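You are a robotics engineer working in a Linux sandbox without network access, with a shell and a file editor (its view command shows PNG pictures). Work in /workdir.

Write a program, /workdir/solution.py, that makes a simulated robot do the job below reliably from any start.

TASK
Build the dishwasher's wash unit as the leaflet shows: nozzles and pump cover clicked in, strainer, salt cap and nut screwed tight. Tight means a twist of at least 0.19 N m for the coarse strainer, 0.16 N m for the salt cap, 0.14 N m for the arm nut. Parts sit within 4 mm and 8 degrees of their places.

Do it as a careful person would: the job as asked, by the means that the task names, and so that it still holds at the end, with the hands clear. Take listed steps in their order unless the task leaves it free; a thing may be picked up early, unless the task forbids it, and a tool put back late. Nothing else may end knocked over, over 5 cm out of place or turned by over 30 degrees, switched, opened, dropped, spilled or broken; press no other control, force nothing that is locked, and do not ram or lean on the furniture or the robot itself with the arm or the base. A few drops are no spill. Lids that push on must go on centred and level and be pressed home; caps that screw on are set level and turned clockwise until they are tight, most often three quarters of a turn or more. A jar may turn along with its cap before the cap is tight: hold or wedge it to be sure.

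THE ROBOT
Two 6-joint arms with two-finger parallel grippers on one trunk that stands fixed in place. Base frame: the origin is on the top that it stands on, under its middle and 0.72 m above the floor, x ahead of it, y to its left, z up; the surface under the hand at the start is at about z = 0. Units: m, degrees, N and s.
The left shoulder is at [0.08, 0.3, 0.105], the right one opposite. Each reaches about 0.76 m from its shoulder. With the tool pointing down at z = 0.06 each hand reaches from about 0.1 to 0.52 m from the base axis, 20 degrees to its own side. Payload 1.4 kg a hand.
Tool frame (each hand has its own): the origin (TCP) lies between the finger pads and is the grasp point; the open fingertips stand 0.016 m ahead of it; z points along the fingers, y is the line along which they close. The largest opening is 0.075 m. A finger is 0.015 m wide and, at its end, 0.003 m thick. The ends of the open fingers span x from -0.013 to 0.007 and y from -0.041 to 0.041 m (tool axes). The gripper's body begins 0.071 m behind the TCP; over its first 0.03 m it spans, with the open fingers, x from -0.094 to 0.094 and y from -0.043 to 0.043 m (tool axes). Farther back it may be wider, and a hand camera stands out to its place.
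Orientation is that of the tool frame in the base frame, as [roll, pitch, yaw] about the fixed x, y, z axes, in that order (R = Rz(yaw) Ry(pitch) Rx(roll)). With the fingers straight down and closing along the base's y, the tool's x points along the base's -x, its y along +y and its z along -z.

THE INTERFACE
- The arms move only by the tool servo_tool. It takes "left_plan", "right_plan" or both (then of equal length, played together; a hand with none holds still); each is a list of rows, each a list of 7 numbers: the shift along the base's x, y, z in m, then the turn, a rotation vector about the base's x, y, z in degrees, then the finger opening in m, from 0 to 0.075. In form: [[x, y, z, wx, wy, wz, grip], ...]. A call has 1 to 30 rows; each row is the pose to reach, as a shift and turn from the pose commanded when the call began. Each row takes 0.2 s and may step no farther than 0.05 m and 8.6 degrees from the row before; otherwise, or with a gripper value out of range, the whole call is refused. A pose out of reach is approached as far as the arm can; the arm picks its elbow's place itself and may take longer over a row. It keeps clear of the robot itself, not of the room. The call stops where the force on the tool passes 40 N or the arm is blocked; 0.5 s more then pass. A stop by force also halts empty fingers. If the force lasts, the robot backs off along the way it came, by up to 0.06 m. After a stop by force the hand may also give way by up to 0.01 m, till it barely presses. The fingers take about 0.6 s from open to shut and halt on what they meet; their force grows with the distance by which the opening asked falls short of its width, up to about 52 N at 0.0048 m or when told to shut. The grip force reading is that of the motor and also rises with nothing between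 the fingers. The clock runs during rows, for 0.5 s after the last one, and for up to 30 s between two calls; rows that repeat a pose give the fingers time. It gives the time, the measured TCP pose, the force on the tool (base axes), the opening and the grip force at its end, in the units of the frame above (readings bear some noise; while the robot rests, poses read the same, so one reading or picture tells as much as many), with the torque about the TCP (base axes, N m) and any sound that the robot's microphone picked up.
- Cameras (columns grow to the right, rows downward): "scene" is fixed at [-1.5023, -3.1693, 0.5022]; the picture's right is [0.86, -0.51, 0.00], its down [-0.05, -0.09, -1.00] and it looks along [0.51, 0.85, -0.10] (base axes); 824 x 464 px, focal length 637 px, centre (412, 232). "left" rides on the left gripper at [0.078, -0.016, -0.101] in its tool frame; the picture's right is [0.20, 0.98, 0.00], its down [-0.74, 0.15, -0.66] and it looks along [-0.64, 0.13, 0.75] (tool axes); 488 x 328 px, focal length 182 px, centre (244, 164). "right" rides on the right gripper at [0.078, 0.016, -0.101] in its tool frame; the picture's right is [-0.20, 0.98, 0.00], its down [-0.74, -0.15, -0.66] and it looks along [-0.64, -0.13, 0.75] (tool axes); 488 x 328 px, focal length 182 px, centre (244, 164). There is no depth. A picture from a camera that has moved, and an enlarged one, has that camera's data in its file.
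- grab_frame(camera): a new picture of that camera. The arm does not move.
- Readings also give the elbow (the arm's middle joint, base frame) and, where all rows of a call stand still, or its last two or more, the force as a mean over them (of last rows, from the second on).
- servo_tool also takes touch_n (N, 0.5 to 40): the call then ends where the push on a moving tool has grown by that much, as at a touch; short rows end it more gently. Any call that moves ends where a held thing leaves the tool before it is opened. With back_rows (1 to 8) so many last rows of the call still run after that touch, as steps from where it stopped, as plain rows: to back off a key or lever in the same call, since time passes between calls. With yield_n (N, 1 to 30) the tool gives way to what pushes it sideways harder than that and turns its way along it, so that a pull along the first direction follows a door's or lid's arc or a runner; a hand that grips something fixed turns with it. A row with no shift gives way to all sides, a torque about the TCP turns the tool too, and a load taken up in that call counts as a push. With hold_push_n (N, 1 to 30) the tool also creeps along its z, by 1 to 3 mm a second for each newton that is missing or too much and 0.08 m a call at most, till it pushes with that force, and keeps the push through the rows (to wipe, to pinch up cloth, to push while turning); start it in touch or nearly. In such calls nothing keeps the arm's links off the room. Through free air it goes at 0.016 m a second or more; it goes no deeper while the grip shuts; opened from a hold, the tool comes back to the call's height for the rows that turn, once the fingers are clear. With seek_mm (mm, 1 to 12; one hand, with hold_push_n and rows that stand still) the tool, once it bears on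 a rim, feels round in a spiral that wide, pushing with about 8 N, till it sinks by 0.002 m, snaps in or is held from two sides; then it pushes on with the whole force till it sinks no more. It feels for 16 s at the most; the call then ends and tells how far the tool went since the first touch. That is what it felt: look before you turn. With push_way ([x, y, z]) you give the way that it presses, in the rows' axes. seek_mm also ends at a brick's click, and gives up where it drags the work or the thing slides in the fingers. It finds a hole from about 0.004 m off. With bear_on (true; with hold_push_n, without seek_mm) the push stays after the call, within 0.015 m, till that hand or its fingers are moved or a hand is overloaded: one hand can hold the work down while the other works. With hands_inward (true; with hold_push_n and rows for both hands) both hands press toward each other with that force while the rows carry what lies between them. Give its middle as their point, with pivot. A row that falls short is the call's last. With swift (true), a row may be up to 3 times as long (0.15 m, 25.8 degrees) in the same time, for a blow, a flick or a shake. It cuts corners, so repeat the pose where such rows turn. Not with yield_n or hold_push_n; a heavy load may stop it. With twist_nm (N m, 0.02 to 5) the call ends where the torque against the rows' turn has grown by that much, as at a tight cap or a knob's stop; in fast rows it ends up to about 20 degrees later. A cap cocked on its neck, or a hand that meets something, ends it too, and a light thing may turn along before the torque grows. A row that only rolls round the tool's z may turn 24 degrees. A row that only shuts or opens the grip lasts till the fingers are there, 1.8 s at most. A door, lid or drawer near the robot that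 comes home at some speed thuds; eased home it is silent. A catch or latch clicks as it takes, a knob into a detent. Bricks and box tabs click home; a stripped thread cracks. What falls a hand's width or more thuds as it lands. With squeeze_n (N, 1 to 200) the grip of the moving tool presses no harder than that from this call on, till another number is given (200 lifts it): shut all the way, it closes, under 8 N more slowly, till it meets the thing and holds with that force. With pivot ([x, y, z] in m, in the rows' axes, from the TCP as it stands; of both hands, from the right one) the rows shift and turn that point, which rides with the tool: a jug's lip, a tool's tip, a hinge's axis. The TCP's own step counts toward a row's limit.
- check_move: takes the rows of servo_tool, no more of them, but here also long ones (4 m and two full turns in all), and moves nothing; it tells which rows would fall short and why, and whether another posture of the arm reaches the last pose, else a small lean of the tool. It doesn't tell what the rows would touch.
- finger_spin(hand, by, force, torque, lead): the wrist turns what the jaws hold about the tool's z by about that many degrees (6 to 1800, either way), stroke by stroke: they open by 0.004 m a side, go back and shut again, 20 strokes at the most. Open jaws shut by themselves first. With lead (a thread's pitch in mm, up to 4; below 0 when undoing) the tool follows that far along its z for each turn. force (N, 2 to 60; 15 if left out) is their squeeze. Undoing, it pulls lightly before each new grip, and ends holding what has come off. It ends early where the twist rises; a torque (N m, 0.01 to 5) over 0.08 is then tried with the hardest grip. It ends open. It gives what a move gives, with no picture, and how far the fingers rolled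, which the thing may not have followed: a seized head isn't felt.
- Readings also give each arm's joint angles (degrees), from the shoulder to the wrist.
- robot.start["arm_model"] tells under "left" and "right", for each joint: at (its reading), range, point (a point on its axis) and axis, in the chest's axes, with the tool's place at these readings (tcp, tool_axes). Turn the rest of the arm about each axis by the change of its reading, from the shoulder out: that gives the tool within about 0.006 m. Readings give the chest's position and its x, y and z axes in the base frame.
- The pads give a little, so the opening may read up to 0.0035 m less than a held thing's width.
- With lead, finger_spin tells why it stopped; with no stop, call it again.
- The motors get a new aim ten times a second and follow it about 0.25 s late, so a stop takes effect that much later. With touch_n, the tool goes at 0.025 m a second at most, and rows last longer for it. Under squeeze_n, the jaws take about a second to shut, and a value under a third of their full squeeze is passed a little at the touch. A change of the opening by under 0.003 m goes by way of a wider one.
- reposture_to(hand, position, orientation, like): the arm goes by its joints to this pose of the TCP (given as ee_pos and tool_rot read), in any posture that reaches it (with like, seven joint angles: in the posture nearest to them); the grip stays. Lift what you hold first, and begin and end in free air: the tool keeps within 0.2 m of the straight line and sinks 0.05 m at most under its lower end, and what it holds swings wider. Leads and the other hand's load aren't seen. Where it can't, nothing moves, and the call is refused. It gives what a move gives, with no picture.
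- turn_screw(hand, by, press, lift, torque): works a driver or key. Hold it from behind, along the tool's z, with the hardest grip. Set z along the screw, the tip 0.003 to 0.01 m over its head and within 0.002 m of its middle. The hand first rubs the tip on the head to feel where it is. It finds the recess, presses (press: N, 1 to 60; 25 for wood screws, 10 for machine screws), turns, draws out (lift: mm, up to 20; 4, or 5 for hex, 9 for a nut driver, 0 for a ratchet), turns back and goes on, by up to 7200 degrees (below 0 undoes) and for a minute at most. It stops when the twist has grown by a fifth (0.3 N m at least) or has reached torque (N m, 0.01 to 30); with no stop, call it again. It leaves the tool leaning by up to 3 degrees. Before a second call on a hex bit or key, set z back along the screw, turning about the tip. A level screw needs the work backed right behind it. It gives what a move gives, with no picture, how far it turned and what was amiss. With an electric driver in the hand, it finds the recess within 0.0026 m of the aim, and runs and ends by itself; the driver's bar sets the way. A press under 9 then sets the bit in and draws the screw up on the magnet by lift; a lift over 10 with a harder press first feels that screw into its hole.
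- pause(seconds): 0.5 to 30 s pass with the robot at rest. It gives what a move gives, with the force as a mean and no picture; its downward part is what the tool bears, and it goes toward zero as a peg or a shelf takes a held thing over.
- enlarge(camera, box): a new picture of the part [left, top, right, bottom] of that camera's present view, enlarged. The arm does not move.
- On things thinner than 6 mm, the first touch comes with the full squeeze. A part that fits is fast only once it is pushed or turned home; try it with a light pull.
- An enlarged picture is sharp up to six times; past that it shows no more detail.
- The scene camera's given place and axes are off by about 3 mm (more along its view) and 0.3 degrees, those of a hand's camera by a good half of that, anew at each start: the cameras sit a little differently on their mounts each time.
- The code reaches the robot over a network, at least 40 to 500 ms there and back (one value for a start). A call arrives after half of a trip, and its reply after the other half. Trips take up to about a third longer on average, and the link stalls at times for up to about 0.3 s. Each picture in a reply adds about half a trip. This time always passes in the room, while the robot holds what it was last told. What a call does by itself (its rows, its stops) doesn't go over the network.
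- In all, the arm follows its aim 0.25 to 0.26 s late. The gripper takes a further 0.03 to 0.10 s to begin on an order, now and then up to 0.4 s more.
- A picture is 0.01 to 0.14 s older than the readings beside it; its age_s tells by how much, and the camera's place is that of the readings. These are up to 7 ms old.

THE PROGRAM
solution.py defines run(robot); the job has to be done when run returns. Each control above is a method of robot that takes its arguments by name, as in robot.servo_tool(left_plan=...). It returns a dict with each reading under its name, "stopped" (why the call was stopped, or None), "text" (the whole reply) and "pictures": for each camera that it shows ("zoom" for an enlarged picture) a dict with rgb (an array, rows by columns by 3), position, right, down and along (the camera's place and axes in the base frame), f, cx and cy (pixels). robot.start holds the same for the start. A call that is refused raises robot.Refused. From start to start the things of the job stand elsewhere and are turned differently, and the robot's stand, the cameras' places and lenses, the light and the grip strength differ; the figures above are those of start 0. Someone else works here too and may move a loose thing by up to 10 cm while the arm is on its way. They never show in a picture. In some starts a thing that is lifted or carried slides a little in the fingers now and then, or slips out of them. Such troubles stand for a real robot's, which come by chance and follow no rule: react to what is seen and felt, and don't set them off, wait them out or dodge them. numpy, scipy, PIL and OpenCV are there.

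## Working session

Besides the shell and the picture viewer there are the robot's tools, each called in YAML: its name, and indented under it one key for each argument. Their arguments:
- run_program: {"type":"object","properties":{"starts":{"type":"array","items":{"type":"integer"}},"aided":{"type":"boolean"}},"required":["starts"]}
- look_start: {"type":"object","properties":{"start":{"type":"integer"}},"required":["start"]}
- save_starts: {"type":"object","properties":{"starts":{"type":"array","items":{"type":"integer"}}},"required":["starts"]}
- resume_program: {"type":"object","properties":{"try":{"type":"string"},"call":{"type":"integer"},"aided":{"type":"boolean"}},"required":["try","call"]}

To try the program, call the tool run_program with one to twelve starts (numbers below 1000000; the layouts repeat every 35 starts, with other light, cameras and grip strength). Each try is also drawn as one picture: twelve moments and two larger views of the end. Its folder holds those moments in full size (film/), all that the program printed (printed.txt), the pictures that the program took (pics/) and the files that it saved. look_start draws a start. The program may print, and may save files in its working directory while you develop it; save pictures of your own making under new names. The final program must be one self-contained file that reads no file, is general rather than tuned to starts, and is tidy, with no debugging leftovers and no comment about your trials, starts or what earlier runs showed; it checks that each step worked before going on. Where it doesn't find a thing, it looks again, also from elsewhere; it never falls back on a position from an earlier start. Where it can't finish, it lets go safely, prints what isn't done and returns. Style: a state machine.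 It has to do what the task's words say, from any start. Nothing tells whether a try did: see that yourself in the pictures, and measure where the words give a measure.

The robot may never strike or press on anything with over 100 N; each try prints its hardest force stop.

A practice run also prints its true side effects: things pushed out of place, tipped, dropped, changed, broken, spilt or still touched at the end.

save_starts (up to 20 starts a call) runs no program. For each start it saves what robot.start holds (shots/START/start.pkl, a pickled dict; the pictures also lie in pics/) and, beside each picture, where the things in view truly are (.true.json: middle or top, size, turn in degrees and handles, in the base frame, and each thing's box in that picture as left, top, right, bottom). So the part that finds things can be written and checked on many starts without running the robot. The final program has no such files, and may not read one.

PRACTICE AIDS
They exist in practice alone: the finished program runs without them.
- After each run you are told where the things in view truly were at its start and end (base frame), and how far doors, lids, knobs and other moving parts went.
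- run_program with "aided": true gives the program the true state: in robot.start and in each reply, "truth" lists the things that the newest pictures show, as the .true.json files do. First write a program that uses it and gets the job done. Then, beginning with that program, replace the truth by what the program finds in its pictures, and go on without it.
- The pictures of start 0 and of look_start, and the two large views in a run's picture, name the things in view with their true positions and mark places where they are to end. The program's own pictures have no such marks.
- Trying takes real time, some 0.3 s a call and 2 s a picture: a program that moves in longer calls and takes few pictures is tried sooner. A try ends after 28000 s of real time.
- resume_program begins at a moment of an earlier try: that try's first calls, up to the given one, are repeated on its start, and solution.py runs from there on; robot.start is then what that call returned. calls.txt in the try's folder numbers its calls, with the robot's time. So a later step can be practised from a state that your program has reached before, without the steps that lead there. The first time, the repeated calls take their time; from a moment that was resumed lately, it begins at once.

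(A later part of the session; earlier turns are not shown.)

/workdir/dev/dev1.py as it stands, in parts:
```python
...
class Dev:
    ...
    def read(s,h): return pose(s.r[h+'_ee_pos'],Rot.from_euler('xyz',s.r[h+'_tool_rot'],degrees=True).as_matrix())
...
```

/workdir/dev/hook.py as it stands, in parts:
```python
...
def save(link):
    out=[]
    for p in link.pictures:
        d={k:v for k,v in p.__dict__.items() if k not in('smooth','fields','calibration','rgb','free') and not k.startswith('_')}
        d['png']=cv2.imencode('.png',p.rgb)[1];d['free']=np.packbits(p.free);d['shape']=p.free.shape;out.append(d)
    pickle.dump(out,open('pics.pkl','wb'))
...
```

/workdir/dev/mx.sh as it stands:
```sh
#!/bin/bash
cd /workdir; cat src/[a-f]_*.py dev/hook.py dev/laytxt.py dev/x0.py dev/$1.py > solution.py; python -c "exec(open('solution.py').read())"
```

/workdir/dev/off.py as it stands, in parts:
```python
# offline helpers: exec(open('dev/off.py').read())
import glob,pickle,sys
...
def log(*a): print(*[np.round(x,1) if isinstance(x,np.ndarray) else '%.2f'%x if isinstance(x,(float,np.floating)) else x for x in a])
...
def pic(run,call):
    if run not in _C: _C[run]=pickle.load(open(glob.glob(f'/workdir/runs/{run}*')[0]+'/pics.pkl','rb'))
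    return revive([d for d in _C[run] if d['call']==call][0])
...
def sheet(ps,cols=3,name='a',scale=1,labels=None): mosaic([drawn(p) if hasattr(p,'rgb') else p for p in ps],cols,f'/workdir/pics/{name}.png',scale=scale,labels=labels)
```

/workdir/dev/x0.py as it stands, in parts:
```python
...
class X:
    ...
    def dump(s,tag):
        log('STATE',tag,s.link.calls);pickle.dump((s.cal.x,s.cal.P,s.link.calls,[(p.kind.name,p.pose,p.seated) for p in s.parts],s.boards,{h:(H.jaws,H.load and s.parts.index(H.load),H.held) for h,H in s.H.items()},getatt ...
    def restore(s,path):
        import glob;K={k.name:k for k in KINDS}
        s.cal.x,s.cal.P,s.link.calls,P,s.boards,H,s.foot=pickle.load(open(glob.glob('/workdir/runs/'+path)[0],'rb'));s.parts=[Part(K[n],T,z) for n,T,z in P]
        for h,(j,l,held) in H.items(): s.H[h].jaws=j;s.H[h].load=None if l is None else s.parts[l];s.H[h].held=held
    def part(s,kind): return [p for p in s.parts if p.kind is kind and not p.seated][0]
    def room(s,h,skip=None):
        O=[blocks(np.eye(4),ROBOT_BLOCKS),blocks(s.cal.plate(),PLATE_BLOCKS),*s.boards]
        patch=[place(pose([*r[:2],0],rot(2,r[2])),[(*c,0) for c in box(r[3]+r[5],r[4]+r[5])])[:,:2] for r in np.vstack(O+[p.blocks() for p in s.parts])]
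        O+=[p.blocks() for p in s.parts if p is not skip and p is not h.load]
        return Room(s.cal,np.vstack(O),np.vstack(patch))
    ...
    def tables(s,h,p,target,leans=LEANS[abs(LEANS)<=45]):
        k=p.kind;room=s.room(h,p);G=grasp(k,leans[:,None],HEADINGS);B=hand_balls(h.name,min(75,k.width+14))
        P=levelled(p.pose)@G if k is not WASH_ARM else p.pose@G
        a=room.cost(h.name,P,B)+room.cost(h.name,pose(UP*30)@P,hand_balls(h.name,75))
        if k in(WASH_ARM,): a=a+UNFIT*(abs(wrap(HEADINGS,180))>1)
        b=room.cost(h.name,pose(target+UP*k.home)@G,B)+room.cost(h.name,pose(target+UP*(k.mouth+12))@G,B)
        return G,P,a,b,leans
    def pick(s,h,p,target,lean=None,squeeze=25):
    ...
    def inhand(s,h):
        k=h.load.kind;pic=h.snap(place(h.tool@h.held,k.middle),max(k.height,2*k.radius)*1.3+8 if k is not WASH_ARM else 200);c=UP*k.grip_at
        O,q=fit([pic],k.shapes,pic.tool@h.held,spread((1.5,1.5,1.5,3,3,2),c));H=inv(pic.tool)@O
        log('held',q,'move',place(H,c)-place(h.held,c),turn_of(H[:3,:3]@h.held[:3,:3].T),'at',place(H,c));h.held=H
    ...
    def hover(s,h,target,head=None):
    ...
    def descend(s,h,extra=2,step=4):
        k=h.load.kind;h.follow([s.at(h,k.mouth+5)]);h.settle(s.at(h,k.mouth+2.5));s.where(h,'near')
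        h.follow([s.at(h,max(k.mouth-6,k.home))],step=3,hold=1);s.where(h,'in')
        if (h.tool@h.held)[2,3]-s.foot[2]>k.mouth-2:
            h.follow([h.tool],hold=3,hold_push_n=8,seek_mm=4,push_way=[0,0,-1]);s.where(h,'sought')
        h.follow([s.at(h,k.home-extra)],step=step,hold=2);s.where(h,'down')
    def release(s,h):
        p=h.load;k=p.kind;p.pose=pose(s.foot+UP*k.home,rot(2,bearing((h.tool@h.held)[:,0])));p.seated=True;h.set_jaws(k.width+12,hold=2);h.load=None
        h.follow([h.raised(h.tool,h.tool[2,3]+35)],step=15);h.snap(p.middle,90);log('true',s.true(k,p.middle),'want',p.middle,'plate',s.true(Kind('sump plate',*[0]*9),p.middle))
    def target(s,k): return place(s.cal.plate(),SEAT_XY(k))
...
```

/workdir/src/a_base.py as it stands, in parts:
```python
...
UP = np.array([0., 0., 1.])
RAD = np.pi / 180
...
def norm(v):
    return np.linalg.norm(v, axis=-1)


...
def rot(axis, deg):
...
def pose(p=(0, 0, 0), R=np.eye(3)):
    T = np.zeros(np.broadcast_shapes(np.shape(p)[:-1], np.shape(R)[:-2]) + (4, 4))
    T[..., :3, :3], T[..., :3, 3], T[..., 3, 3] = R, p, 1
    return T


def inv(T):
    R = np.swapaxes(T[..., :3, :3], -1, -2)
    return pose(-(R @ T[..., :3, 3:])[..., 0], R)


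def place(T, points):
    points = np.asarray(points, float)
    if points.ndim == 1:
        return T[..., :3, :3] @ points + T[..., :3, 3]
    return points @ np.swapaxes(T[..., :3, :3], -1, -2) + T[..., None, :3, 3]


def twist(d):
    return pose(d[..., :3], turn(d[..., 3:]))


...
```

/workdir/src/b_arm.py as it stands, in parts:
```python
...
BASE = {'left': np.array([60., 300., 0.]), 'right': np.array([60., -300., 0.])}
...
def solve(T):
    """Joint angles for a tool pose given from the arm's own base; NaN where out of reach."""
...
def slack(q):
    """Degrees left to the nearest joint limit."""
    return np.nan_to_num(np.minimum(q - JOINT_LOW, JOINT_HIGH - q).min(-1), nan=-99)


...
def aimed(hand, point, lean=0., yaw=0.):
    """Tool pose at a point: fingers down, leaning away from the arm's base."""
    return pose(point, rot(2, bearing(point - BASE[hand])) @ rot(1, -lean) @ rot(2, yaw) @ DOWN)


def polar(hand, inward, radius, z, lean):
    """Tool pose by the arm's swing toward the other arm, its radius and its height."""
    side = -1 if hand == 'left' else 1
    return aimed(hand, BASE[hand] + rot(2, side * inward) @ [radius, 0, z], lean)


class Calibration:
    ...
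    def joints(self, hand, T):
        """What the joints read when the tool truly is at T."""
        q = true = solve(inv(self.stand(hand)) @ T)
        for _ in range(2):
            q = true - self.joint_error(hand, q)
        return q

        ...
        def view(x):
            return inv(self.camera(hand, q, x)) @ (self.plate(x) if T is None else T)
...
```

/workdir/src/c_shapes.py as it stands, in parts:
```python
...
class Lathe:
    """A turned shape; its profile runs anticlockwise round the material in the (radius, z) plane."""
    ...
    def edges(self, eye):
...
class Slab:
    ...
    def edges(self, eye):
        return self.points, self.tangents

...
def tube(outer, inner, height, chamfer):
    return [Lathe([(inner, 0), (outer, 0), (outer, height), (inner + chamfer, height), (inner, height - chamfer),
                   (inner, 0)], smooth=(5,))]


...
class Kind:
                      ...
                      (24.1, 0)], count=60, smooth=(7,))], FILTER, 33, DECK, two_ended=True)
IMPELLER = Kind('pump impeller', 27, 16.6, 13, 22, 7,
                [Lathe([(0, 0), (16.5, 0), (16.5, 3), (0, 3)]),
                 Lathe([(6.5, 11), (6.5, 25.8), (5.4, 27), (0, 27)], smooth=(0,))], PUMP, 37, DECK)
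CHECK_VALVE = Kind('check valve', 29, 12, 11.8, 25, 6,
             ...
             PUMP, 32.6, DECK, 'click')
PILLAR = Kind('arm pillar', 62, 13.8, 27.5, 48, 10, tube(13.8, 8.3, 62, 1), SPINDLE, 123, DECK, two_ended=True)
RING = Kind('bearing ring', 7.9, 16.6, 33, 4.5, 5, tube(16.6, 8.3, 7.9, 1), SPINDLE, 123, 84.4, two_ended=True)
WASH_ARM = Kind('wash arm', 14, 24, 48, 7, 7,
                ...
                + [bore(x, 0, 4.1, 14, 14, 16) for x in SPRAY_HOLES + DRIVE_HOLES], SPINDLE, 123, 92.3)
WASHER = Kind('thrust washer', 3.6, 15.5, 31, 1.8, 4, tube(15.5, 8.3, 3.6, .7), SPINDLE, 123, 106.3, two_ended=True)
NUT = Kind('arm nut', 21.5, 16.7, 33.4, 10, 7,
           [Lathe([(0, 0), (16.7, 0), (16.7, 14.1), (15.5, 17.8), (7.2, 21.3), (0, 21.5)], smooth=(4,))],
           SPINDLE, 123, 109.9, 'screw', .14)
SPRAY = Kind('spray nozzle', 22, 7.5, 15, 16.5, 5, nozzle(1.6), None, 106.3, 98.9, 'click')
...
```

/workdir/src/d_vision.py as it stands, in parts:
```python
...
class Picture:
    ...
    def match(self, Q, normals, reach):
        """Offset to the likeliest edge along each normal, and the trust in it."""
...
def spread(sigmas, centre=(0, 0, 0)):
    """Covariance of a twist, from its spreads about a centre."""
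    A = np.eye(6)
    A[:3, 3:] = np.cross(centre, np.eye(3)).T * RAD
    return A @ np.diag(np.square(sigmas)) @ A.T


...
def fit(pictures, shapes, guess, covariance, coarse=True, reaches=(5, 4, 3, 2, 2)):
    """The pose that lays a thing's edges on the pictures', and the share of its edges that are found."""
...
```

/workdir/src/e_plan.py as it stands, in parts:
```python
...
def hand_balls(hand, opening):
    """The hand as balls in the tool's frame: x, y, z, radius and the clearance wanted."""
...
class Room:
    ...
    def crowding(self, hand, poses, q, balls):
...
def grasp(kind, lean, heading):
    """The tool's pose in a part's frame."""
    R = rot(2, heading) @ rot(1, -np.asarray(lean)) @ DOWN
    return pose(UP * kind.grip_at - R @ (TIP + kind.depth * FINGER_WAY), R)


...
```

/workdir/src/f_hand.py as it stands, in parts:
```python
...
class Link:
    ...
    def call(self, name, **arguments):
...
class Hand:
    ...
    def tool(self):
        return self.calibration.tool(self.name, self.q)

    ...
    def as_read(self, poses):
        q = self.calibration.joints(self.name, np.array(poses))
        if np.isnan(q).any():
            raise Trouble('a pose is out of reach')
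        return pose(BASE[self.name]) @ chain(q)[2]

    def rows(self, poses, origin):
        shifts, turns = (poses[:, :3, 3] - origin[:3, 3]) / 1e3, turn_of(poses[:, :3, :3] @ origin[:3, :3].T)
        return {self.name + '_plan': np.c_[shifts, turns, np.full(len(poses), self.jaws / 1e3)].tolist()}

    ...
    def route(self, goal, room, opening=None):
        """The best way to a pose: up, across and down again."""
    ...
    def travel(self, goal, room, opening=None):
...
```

View /workdir/pics/a.png

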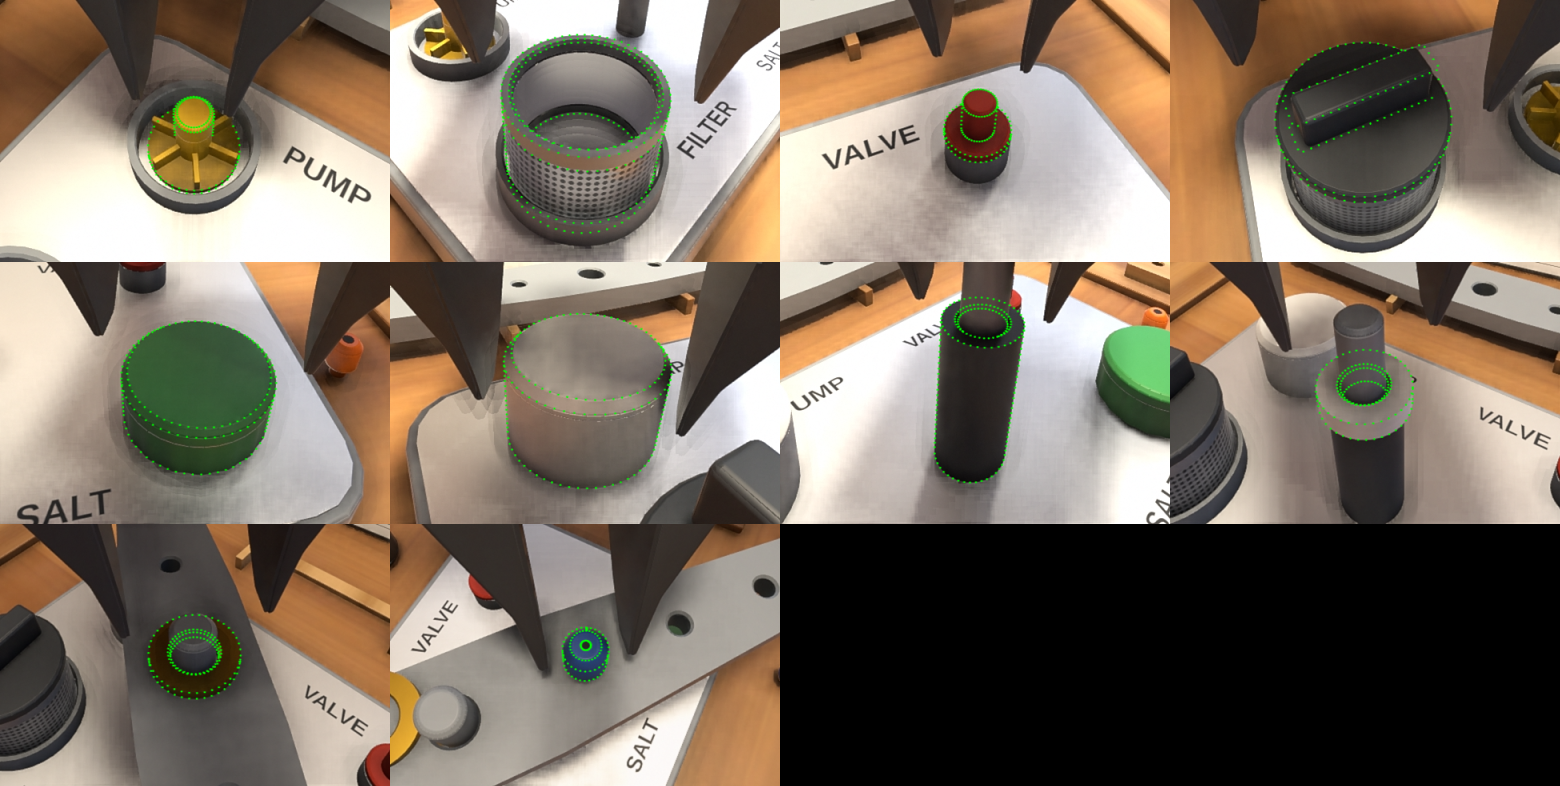

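```bash
cd /workdir; cat > dev/t.py <<'E'
exec(open('dev/off.py').read())
from scipy.optimize import least_squares
def refine(make,x0,views,k):
    Ts=[];ps=[]
    for run,c,G in views:
        p=pic(run,c)
        if G is None:
            best=None
            for lean in(-15,0,10,20):
                G=p.tool@inv(grasp(k,lean,0));T,q=fit([p],make(x0),G,spread((2,2,3,5,5,1),k.middle))
                if best is None or q>best[1]: best=T,q
            T,q=best
        else: T,q=fit([p],make(x0),pose(np.array(G)-k.middle),spread((4,4,4,.5,.5,1),k.middle))
        Ts.append(T);ps.append(p)
    x=np.array(x0,float)
    for it in range(5):
        J=[];E=[];W=[]
        for i,(p,T) in enumerate(zip(ps,Ts)):
            sh=make(x);view=inv(p.pose)@T;eye=inv(view)[:3,3]
            raw=lambda sh:np.vstack([s.edges(eye)[0] for s in sh])
            P,Q,n=p.edges(sh,T);A=raw(sh);idx=[np.argmin(norm(A-a)) for a in P];o,t=p.match(Q,n,3)
            g=np.c_[n,-(n*Q[:,:2]).sum(1)/Q[:,2]]*p.f/Q[:,2:];g=g@view[:3,:3]
            Jp=np.zeros((len(P),6*len(ps)));Jp[:,6*i:6*i+6]=np.c_[g,np.cross(P,g)*RAD]
            Js=np.array([((raw(make(x+1e-4*e))-A)[idx]*g).sum(1)/1e-4 for e in np.eye(len(x))]).T
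            J.append(np.c_[Js,Jp]);E.append(o);W.append(t)
        J=np.vstack(J);e=np.concatenate(E);t=np.concatenate(W);d=np.zeros(J.shape[1])
        for _ in range(5):
            w=t/(1+((e-J@d)/.7)**2);d=np.linalg.solve(J.T@(J*w[:,None])+np.eye(len(d))*.3,J.T@(w*e))
        x=x+d[:len(x)];Ts=[T@twist(d[len(x)+6*i:len(x)+6*i+6]) for i,T in enumerate(Ts)]
    qs=[]
    for p,T in zip(ps,Ts): p.drawn=[];qs.append(fit([p],make(x),T,spread((1,1,1,1,1,1)),False,(2,))[1])
    print(k.name,x,np.array(qs),[place(inv(p.tool)@T,UP*k.grip_at).round(1) for p,T in zip(ps,Ts)]);return ps
o=[]
o+=refine(lambda x:tube(16,*x),[8.55,3.7,.72],[('025',282,None),('025',284,None),('022',281,None),('025',277,[350,-380,18])],WASHER)[:1]
o+=refine(lambda x:tube(17,*x),[8.5,8,1],[('021',244,None),('021',246,None),('021',239,[350,-290,20])],RING)[:1]
o+=refine(lambda x:tube(14,*x),[8.4,62.5,1],[('021',224,None),('021',226,None),('021',219,[532,266,31]),('021',235,[279.5,-41.3,53])],PILLAR)[2:3]
o+=refine(lambda x:[Lathe([(0,0),(17,0),(17,x[0]),(0,x[0])]),Lathe([(x[1],11),(x[1],x[2]),(x[3],x[4]),(0,x[4])],smooth=(0,))],[3.05,6.6,26.3,5.5,27.5],[('018',33,None),('018',28,[60,118,14]),('018',43,[326.5,33.1,36])],IMPELLER)[1:2]
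o+=refine(lambda x:[Lathe([(0,0),(17.3,0),(17.3,x[0]),(x[1],x[2]),(x[3],x[4]),(0,x[4]+.2)],smooth=(4,))],[14.6,16,18.4,7.4,22],[('024',306,None),('024',309,None),('024',301,[138,-386,11])],NUT)
o+=refine(lambda x:[Lathe([(0,0),(3.2,0),(x[0],.8),(x[0],x[1]),(7.5,x[1]),(7.5,x[2]),(x[3],x[4]),(1.6,x[4]),(0,x[4])],count=30,smooth=(2,))],[3.8,7.4,18.6,5,22],[('024',475,None),('024',477,None),('024',470,[321,-481,11])],SPRAY)[1:]
sheet(o,3)
E
python dev/t.py
```

```text
thrust washer [8.53 3.28 0.8 ] [0.7  0.76 0.73 0.61] [array([-1.3, -0.9, 16. ]), array([-1.3, -0.8, 15.9]), array([-0.5, -0.8, 14.9]), array([-0.6, -0.6, 45.9])]
bearing ring [8.46 8.03 0.99] [0.68 0.66 0.8 ] [array([-0.3, -0.9, 14.7]), array([-0.3, -0.9, 14.7]), array([ 6.6, -2.3, 40.7])]
arm pillar [ 8.44 62.76  0.98] [0.8  0.88 0.78 0.65] [array([-3.1,  0.2,  7.7]), array([-1.5,  0.2, 11.4]), array([16.9, -0.4, 40.4]), array([11.3,  0. , 38.1])]
pump impeller [ 2.89  6.53 25.92  5.5  26.93] [0.87 0.75 0.71] [array([-1.6,  0.1,  9.8]), array([ 0.8, -2.5, 39.9]), array([-0.8, -2.7, 34.7])]
arm nut [14.83 16.04 19.09  7.4  22.  ] [0.76 0.69 0.78] [array([-3.7, -1.3, 14.2]), array([-3.9, -1.3, 14.5]), array([-14.5,  -1. ,  41.3])]
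spray nozzle [ 3.8   7.32 18.57  5.1  21.86] [0.82 0.8  0.7 ] [array([ 1.2, -1.1,  8.5]), array([ 0.9, -1.1,  8.8]), array([-7.5, -2.1, 41.7])]
```

View /workdir/pics/a.png

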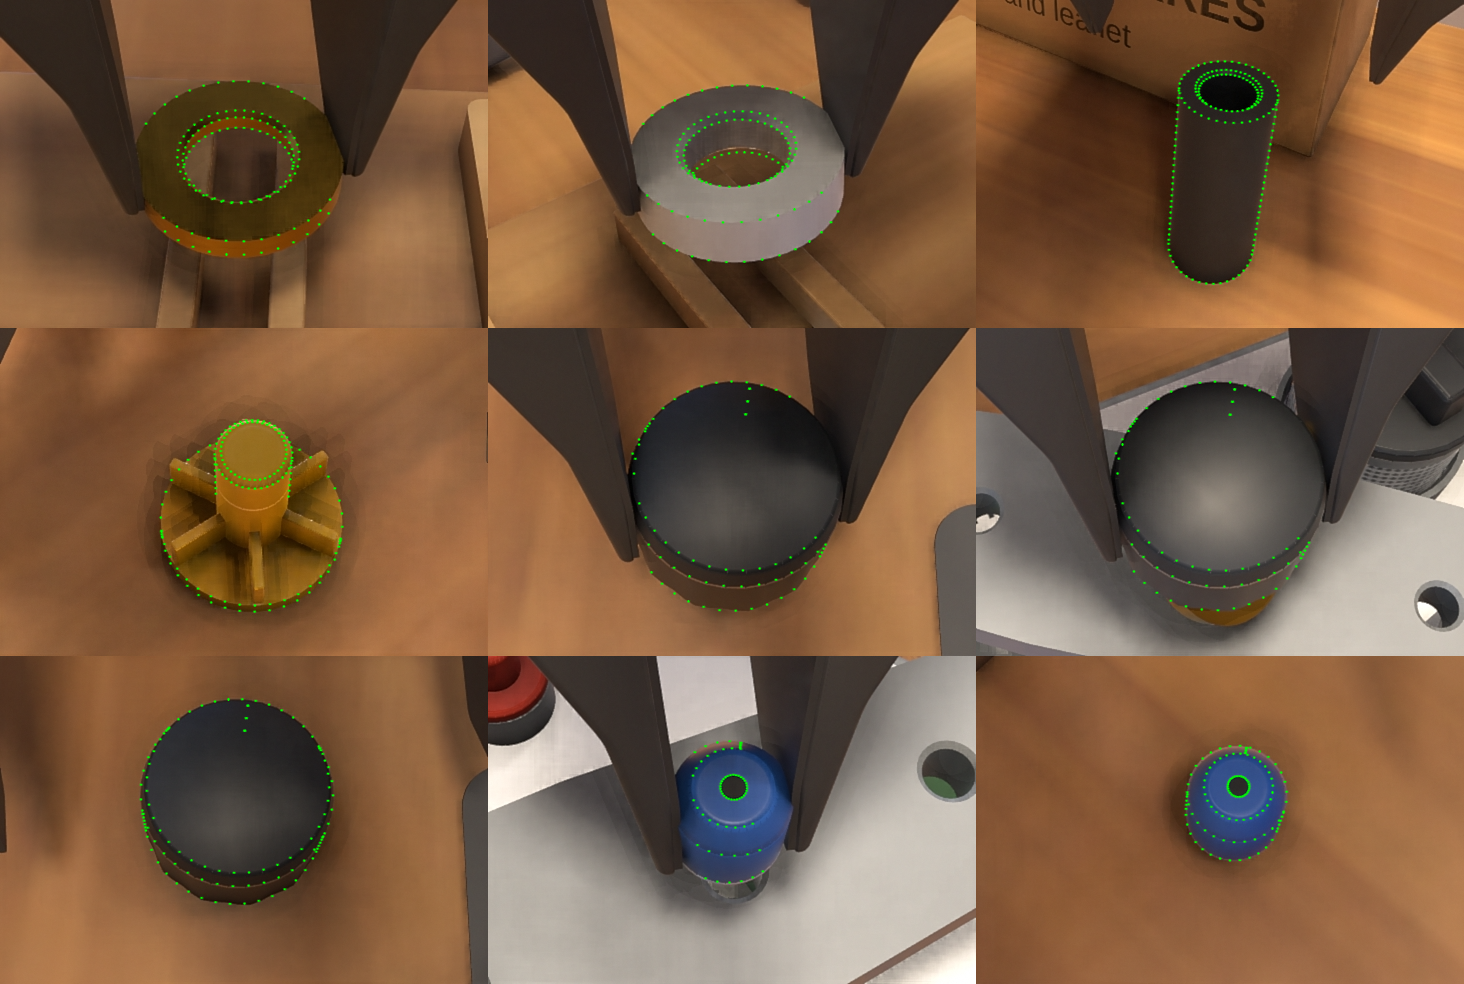

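```bash
cd /workdir; python - <<'E'
s=open('src/c_shapes.py').read()
s=s.replace("Kind('pump impeller', 27, 16.6,","Kind('pump impeller', 27, 17,").replace("[Lathe([(0, 0), (16.5, 0), (16.5, 3), (0, 3)]),","[Lathe([(0, 0), (17, 0), (17, 3), (0, 3)]),").replace("Lathe([(6.5, 11), (6.5, 25.8), (5.4, 27), (0, 27)]","Lathe([(6.5, 11), (6.5, 26), (5.5, 27), (0, 27)]")
s=s.replace("Kind('arm pillar', 62, 13.8, 27.5, 48, 10, tube(13.8, 8.3, 62, 1)","Kind('arm pillar', 62.3, 13.9, 27.5, 48, 10, tube(13.9, 8.4, 62.3, 1)")
s=s.replace("Kind('bearing ring', 7.9, 16.6, 33, 4.5, 5, tube(16.6, 8.3, 7.9, 1)","Kind('bearing ring', 8, 17, 33.5, 4.5, 5, tube(17, 8.5, 8, 1)")
s=s.replace("Kind('thrust washer', 3.6, 15.5, 31, 1.8, 4, tube(15.5, 8.3, 3.6, .7)","Kind('thrust washer', 3.4, 16, 31.5, 1.7, 4, tube(16, 8.5, 3.4, .8)")
s=s.replace("Kind('arm nut', 21.5, 16.7, 33.4, 10, 7,","Kind('arm nut', 21.6, 17, 34, 10, 7,").replace("[(0, 0), (16.7, 0), (16.7, 14.1), (15.5, 17.8), (7.2, 21.3), (0, 21.5)]","[(0, 0), (17, 0), (17, 14.5), (15.8, 18.6), (7.3, 21.5), (0, 21.6)]")
open('src/c_shapes.py','w').write(s)
E
cat > dev/x1.py <<'E'
def run(robot):
  d=X(robot)
  try:
    d.restore('025_start11/state_arm.pkl');h=d.H['right']
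    k=WASHER;d.pick(h,d.part(k),d.target(k),squeeze=200);d.inhand(h);d.hover(h,d.target(k));d.descend(h,extra=-4);d.release(h);d.dump('washer')
    k=NUT;p=d.part(k);G,P,a,b,leans=d.tables(h,p,d.target(k));i=abs(leans).argmin();T=pose(UP*30)@P[i,24]
    c,path=h.route(T,d.room(h),75);log(c,len(path));R=h.as_read(path)
    log(d.link.call('check_move',**h.rows(R[-30:],h.read_pose))['text'])
    for T in path[-12:]: log(T[:3,3],d.cal.joints('right',T))
  finally: save(d.link)
E
dev/mx.sh x1
```

```text
(no output)
```

resume_program:
  try: "025_start11"
  call: 274
  aided: true

```text
start 11: the program ran to its end; ended at 460 s after 20 calls; force stops 0; side effects: none; picture: runs/026_start11/film.png
truly, at the start (base frame, m): sump plate middle [0.28, -0.041, 0.062], turned -91.0 degrees; check valve middle [0.311, 0.364, 0.023], turned 161.0 degrees; mesh sleeve middle [0.242, 0.323, 0.028], turned 152.0 degrees; arm pillar middle [0.532, 0.266, 0.031], turned 56.0 degrees; bearing ring middle [0.35, -0.29, 0.02], turned -90.0 degrees; wash arm middle [0.445, -0.03, 0.019], turned -90.0 degrees; thrust washer middle [0.35, -0.38, 0.018], turned -90.0 degrees; pump cover middle [0.125, 0.079, 0.017], turned 41.0 degrees; coarse strainer middle [0.433, 0.364, 0.038], turned -177.0 degrees; salt cap middle [0.381, 0.281, 0.019], turned 147.0 degrees; arm nut middle [0.138, -0.386, 0.011], turned 88.0 degrees; drive nozzle middle [0.467, -0.295, 0.011], turned 9.0 degrees; spray nozzle middle [0.321, -0.481, 0.011], turned -30.0 degrees; spray nozzle middle [0.516, -0.341, 0.011], turned -54.0 degrees; sump board middle [0.339, 0.276, 0.012], turned -88.0 degrees; nozzle board middle [0.33, -0.335, 0.01], turned -90.0 degrees
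truly, at the end (base frame, m): sump plate middle [0.28, -0.04, 0.062], turned -91.0 degrees; check valve middle [0.327, -0.116, 0.039], turned 141.0 degrees; mesh sleeve middle [0.241, 0.042, 0.042], turned 140.0 degrees; arm pillar middle [0.279, -0.04, 0.053], turned -15.0 degrees; wash arm middle [0.28, -0.04, 0.099], turned -128.0 degrees; thrust washer middle [0.279, -0.041, 0.108], turned 29.0 degrees; pump cover middle [0.329, 0.034, 0.039], turned 143.0 degrees; coarse strainer middle [0.241, 0.042, 0.054], turned 7.0 degrees; salt cap middle [0.238, -0.122, 0.036], turned 62.0 degrees; arm nut middle [0.138, -0.386, 0.011], turned 88.0 degrees; drive nozzle middle [0.467, -0.295, 0.011], turned 9.0 degrees; sump board middle [0.339, 0.276, 0.012], turned -88.0 degrees; arm rest middle [0.445, -0.03, 0.006], turned -90.0 degrees; nozzle board middle [0.33, -0.335, 0.01], turned -90.0 degrees; wash unit leaflet middle [0.613, -0.064, 0.133], turned -87.0 degrees; dishwasher spares carton middle [0.655, 0.39, 0.045], turned -94.0 degrees
275|427 plan thrust washer right lean 5.00 head 15.00 0.20 19.57
275|427 travel right cost 3.3 top 160
277|434 pick fit 0.63 [ 3.9  1.9  1.6  0.3 -0.5  0. ] ([350.0, -380.0, 18.0], -90.0, 0, 277)
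280|439 shut [ 351.2 -383.7   30.4] F [-0.5  0.4  0.4] T [-0.01, -0.04, 0.01] o 30.5 60.40
282|440 held 0.74 move [ 0.2 -1.4 -0.3] [ 0.   0.3 -0. ] at [ 0.9 -0.9 10.5]
282|440 head 45.00 26.75 ok [37.5 45. ]
282|440 travel right cost 4.3 top 162
284|446 held 0.77 move [ 0. -0. -0.] [-0. -0.  0.] at [ 1.  -0.9 10.5]
286|446 seat 0.87 [-0.8  1.4 -0.5]
288|450 near foot [ -0.5   0.1 125. ] tilt [0.3 0.1] head 44.9 [278.1 -38.9 136.7] F [1.  0.2 0.7] T [-0.04, 0.03, 0.05] o 30.5 60.20
289|452 in foot [  0.4   0.3 116.5] tilt [0.3 0.1] head 44.9 [279.  -38.7 128.2] F [0.5 0.7 0.4] T [-0.05, 0.02, 0.02] o 30.5 59.90
290|454 down foot [ -0.   -0.7 111.5] tilt [-0.1 -0. ] head 45.1 [278.5 -39.8 123.2] F [0.9 0.9 1.6] T [-0.03, -0.02, -0.03] o 30.5 60.30
293|457 true ([279.0, -41.0, 108.0], 29.0, 0, 293) want [279.2 -39.6 107.5] plate ([280.0, -40.0, 62.0], -91.0, 0, 293)
293|457 STATE washer 293
293|457 3.63 19
294|457 every row is in reach
294|457 [ 303.  -268.2  134.1] [  3.6   2.4 100.4  76.5   0.8  17.8]
294|457 [ 292.9 -291.2  128.8] [ -1.9   0.  104.1  75.6   0.8  19.5]
294|457 [ 280.8 -312.   123. ] [ -7.3  -2.3 107.8  74.6   0.7  21.2]
294|457 [ 266.9 -330.3  116.7] [-12.8  -4.7 111.5  73.6   0.6  22.9]
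294|457 [ 251.7 -346.2  109.9] [-18.3  -7.1 115.2  72.6   0.6  24.5]
294|457 [ 235.5 -359.4  102.7] [-23.8  -9.5 118.9  71.7   0.5  26.2]
294|457 [ 218.7 -370.    95. ] [-29.3 -11.9 122.5  70.7   0.5  27.9]
294|457 [ 201.7 -378.    86.8] [-34.7 -14.2 126.2  69.7   0.4  29.6]
294|457 [ 184.8 -383.4   78.1] [-40.2 -16.6 129.9  68.7   0.3  31.3]
294|457 [ 168.3 -386.4   69.1] [-45.7 -19.  133.6  67.8   0.3  33. ]
294|457 [ 152.7 -387.2   59.6] [-51.2 -21.4 137.3  66.8   0.2  34.7]
294|457 [ 138.  -385.9   49.7] [-56.7 -23.8 141.   65.8   0.1  36.4]
```

```bash
cd /workdir; cat > dev/x1.py <<'E'
def run(robot):
  d=X(robot)
  try:
    d.restore('026_start11/state_washer.pkl');h=d.H['right'];rng=np.random.default_rng(1);rec=[]
    h.travel(polar('right',0,230,150,0),d.room(h),75);shown=0
    for n in range(500):
        while True:
            T=aimed('right',BASE['right']+rot(2,rng.uniform(-110,110))@[rng.uniform(70,210),0,rng.uniform(10,130)],0,rng.uniform(-115,115));T=pose(T[:3,3],T[:3,:3]@rot(1,rng.uniform(-40,40)))
            q=solve(pose(-BASE['right'])@T)
            if slack(q)>2 and d.room(h).crowding('right',T[None],q[None],hand_balls('right',75))[0]<200: break
        t=d.link.call('check_move',**h.rows(T[None],h.read_pose))['text'];rec.append((T,t))
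        if 'every' not in t and shown<4: shown+=1;print(t)
    pickle.dump(rec,open('rec.pkl','wb'))
  finally: save(d.link)
E
dev/mx.sh x1
```

```text
(no output)
```

resume_program:
  try: "026_start11"
  call: 293

```text
start 11: the program ran to its end; ended at 647 s after 501 calls; force stops 0; side effects: none; picture: runs/027_start11/film.png
truly, at the start (base frame, m): sump plate middle [0.28, -0.041, 0.062], turned -91.0 degrees; check valve middle [0.311, 0.364, 0.023], turned 161.0 degrees; mesh sleeve middle [0.242, 0.323, 0.028], turned 152.0 degrees; arm pillar middle [0.532, 0.266, 0.031], turned 56.0 degrees; bearing ring middle [0.35, -0.29, 0.02], turned -90.0 degrees; wash arm middle [0.445, -0.03, 0.019], turned -90.0 degrees; thrust washer middle [0.35, -0.38, 0.018], turned -90.0 degrees; pump cover middle [0.125, 0.079, 0.017], turned 41.0 degrees; coarse strainer middle [0.433, 0.364, 0.038], turned -177.0 degrees; salt cap middle [0.381, 0.281, 0.019], turned 147.0 degrees; arm nut middle [0.138, -0.386, 0.011], turned 88.0 degrees; drive nozzle middle [0.467, -0.295, 0.011], turned 9.0 degrees; spray nozzle middle [0.321, -0.481, 0.011], turned -30.0 degrees; spray nozzle middle [0.516, -0.341, 0.011], turned -54.0 degrees; sump board middle [0.339, 0.276, 0.012], turned -88.0 degrees; nozzle board middle [0.33, -0.335, 0.01], turned -90.0 degrees
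truly, at the end (base frame, m): sump plate middle [0.28, -0.04, 0.062], turned -91.0 degrees; check valve middle [0.327, -0.116, 0.039], turned 141.0 degrees; mesh sleeve middle [0.241, 0.042, 0.042], turned 140.0 degrees; arm pillar middle [0.279, -0.04, 0.053], turned -15.0 degrees; wash arm middle [0.28, -0.04, 0.099], turned -128.0 degrees; thrust washer middle [0.279, -0.041, 0.108], turned 29.0 degrees; pump cover middle [0.329, 0.034, 0.039], turned 143.0 degrees; coarse strainer middle [0.241, 0.042, 0.054], turned 7.0 degrees; salt cap middle [0.238, -0.122, 0.036], turned 62.0 degrees; arm nut middle [0.138, -0.386, 0.011], turned 88.0 degrees; spray nozzle middle [0.24, -0.315, 0.023], turned -135.0 degrees; drive nozzle middle [0.467, -0.295, 0.011], turned 9.0 degrees; spray nozzle middle [0.321, -0.481, 0.011], turned -30.0 degrees; spray nozzle middle [0.516, -0.341, 0.011], turned -54.0 degrees; drive nozzle middle [0.263, -0.2, 0.011], turned -89.0 degrees; nozzle board middle [0.33, -0.335, 0.01], turned -90.0 degrees
293|457 travel right cost 3.3 top 159
right hand would fall short: row 1 (row 1: the arm would meet the robot's body; short by 0.056 m and 45.0 degrees; no clear posture reaches the last pose from here)
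right hand would fall short: row 1 (row 1: the arm would meet the robot's body; short by 0.022 m and 10.0 degrees; no clear posture reaches the last pose from here)
right hand would fall short: row 1 (row 1: the arm would meet the robot's body; short by 0.007 m and 2.0 degrees; no clear posture reaches the last pose from here)
right hand would fall short: row 1 (row 1: joint 4 at its end (1 is at the shoulder); short by 0.214 m and 26.0 degrees; another posture of the arm reaches the last pose)
```

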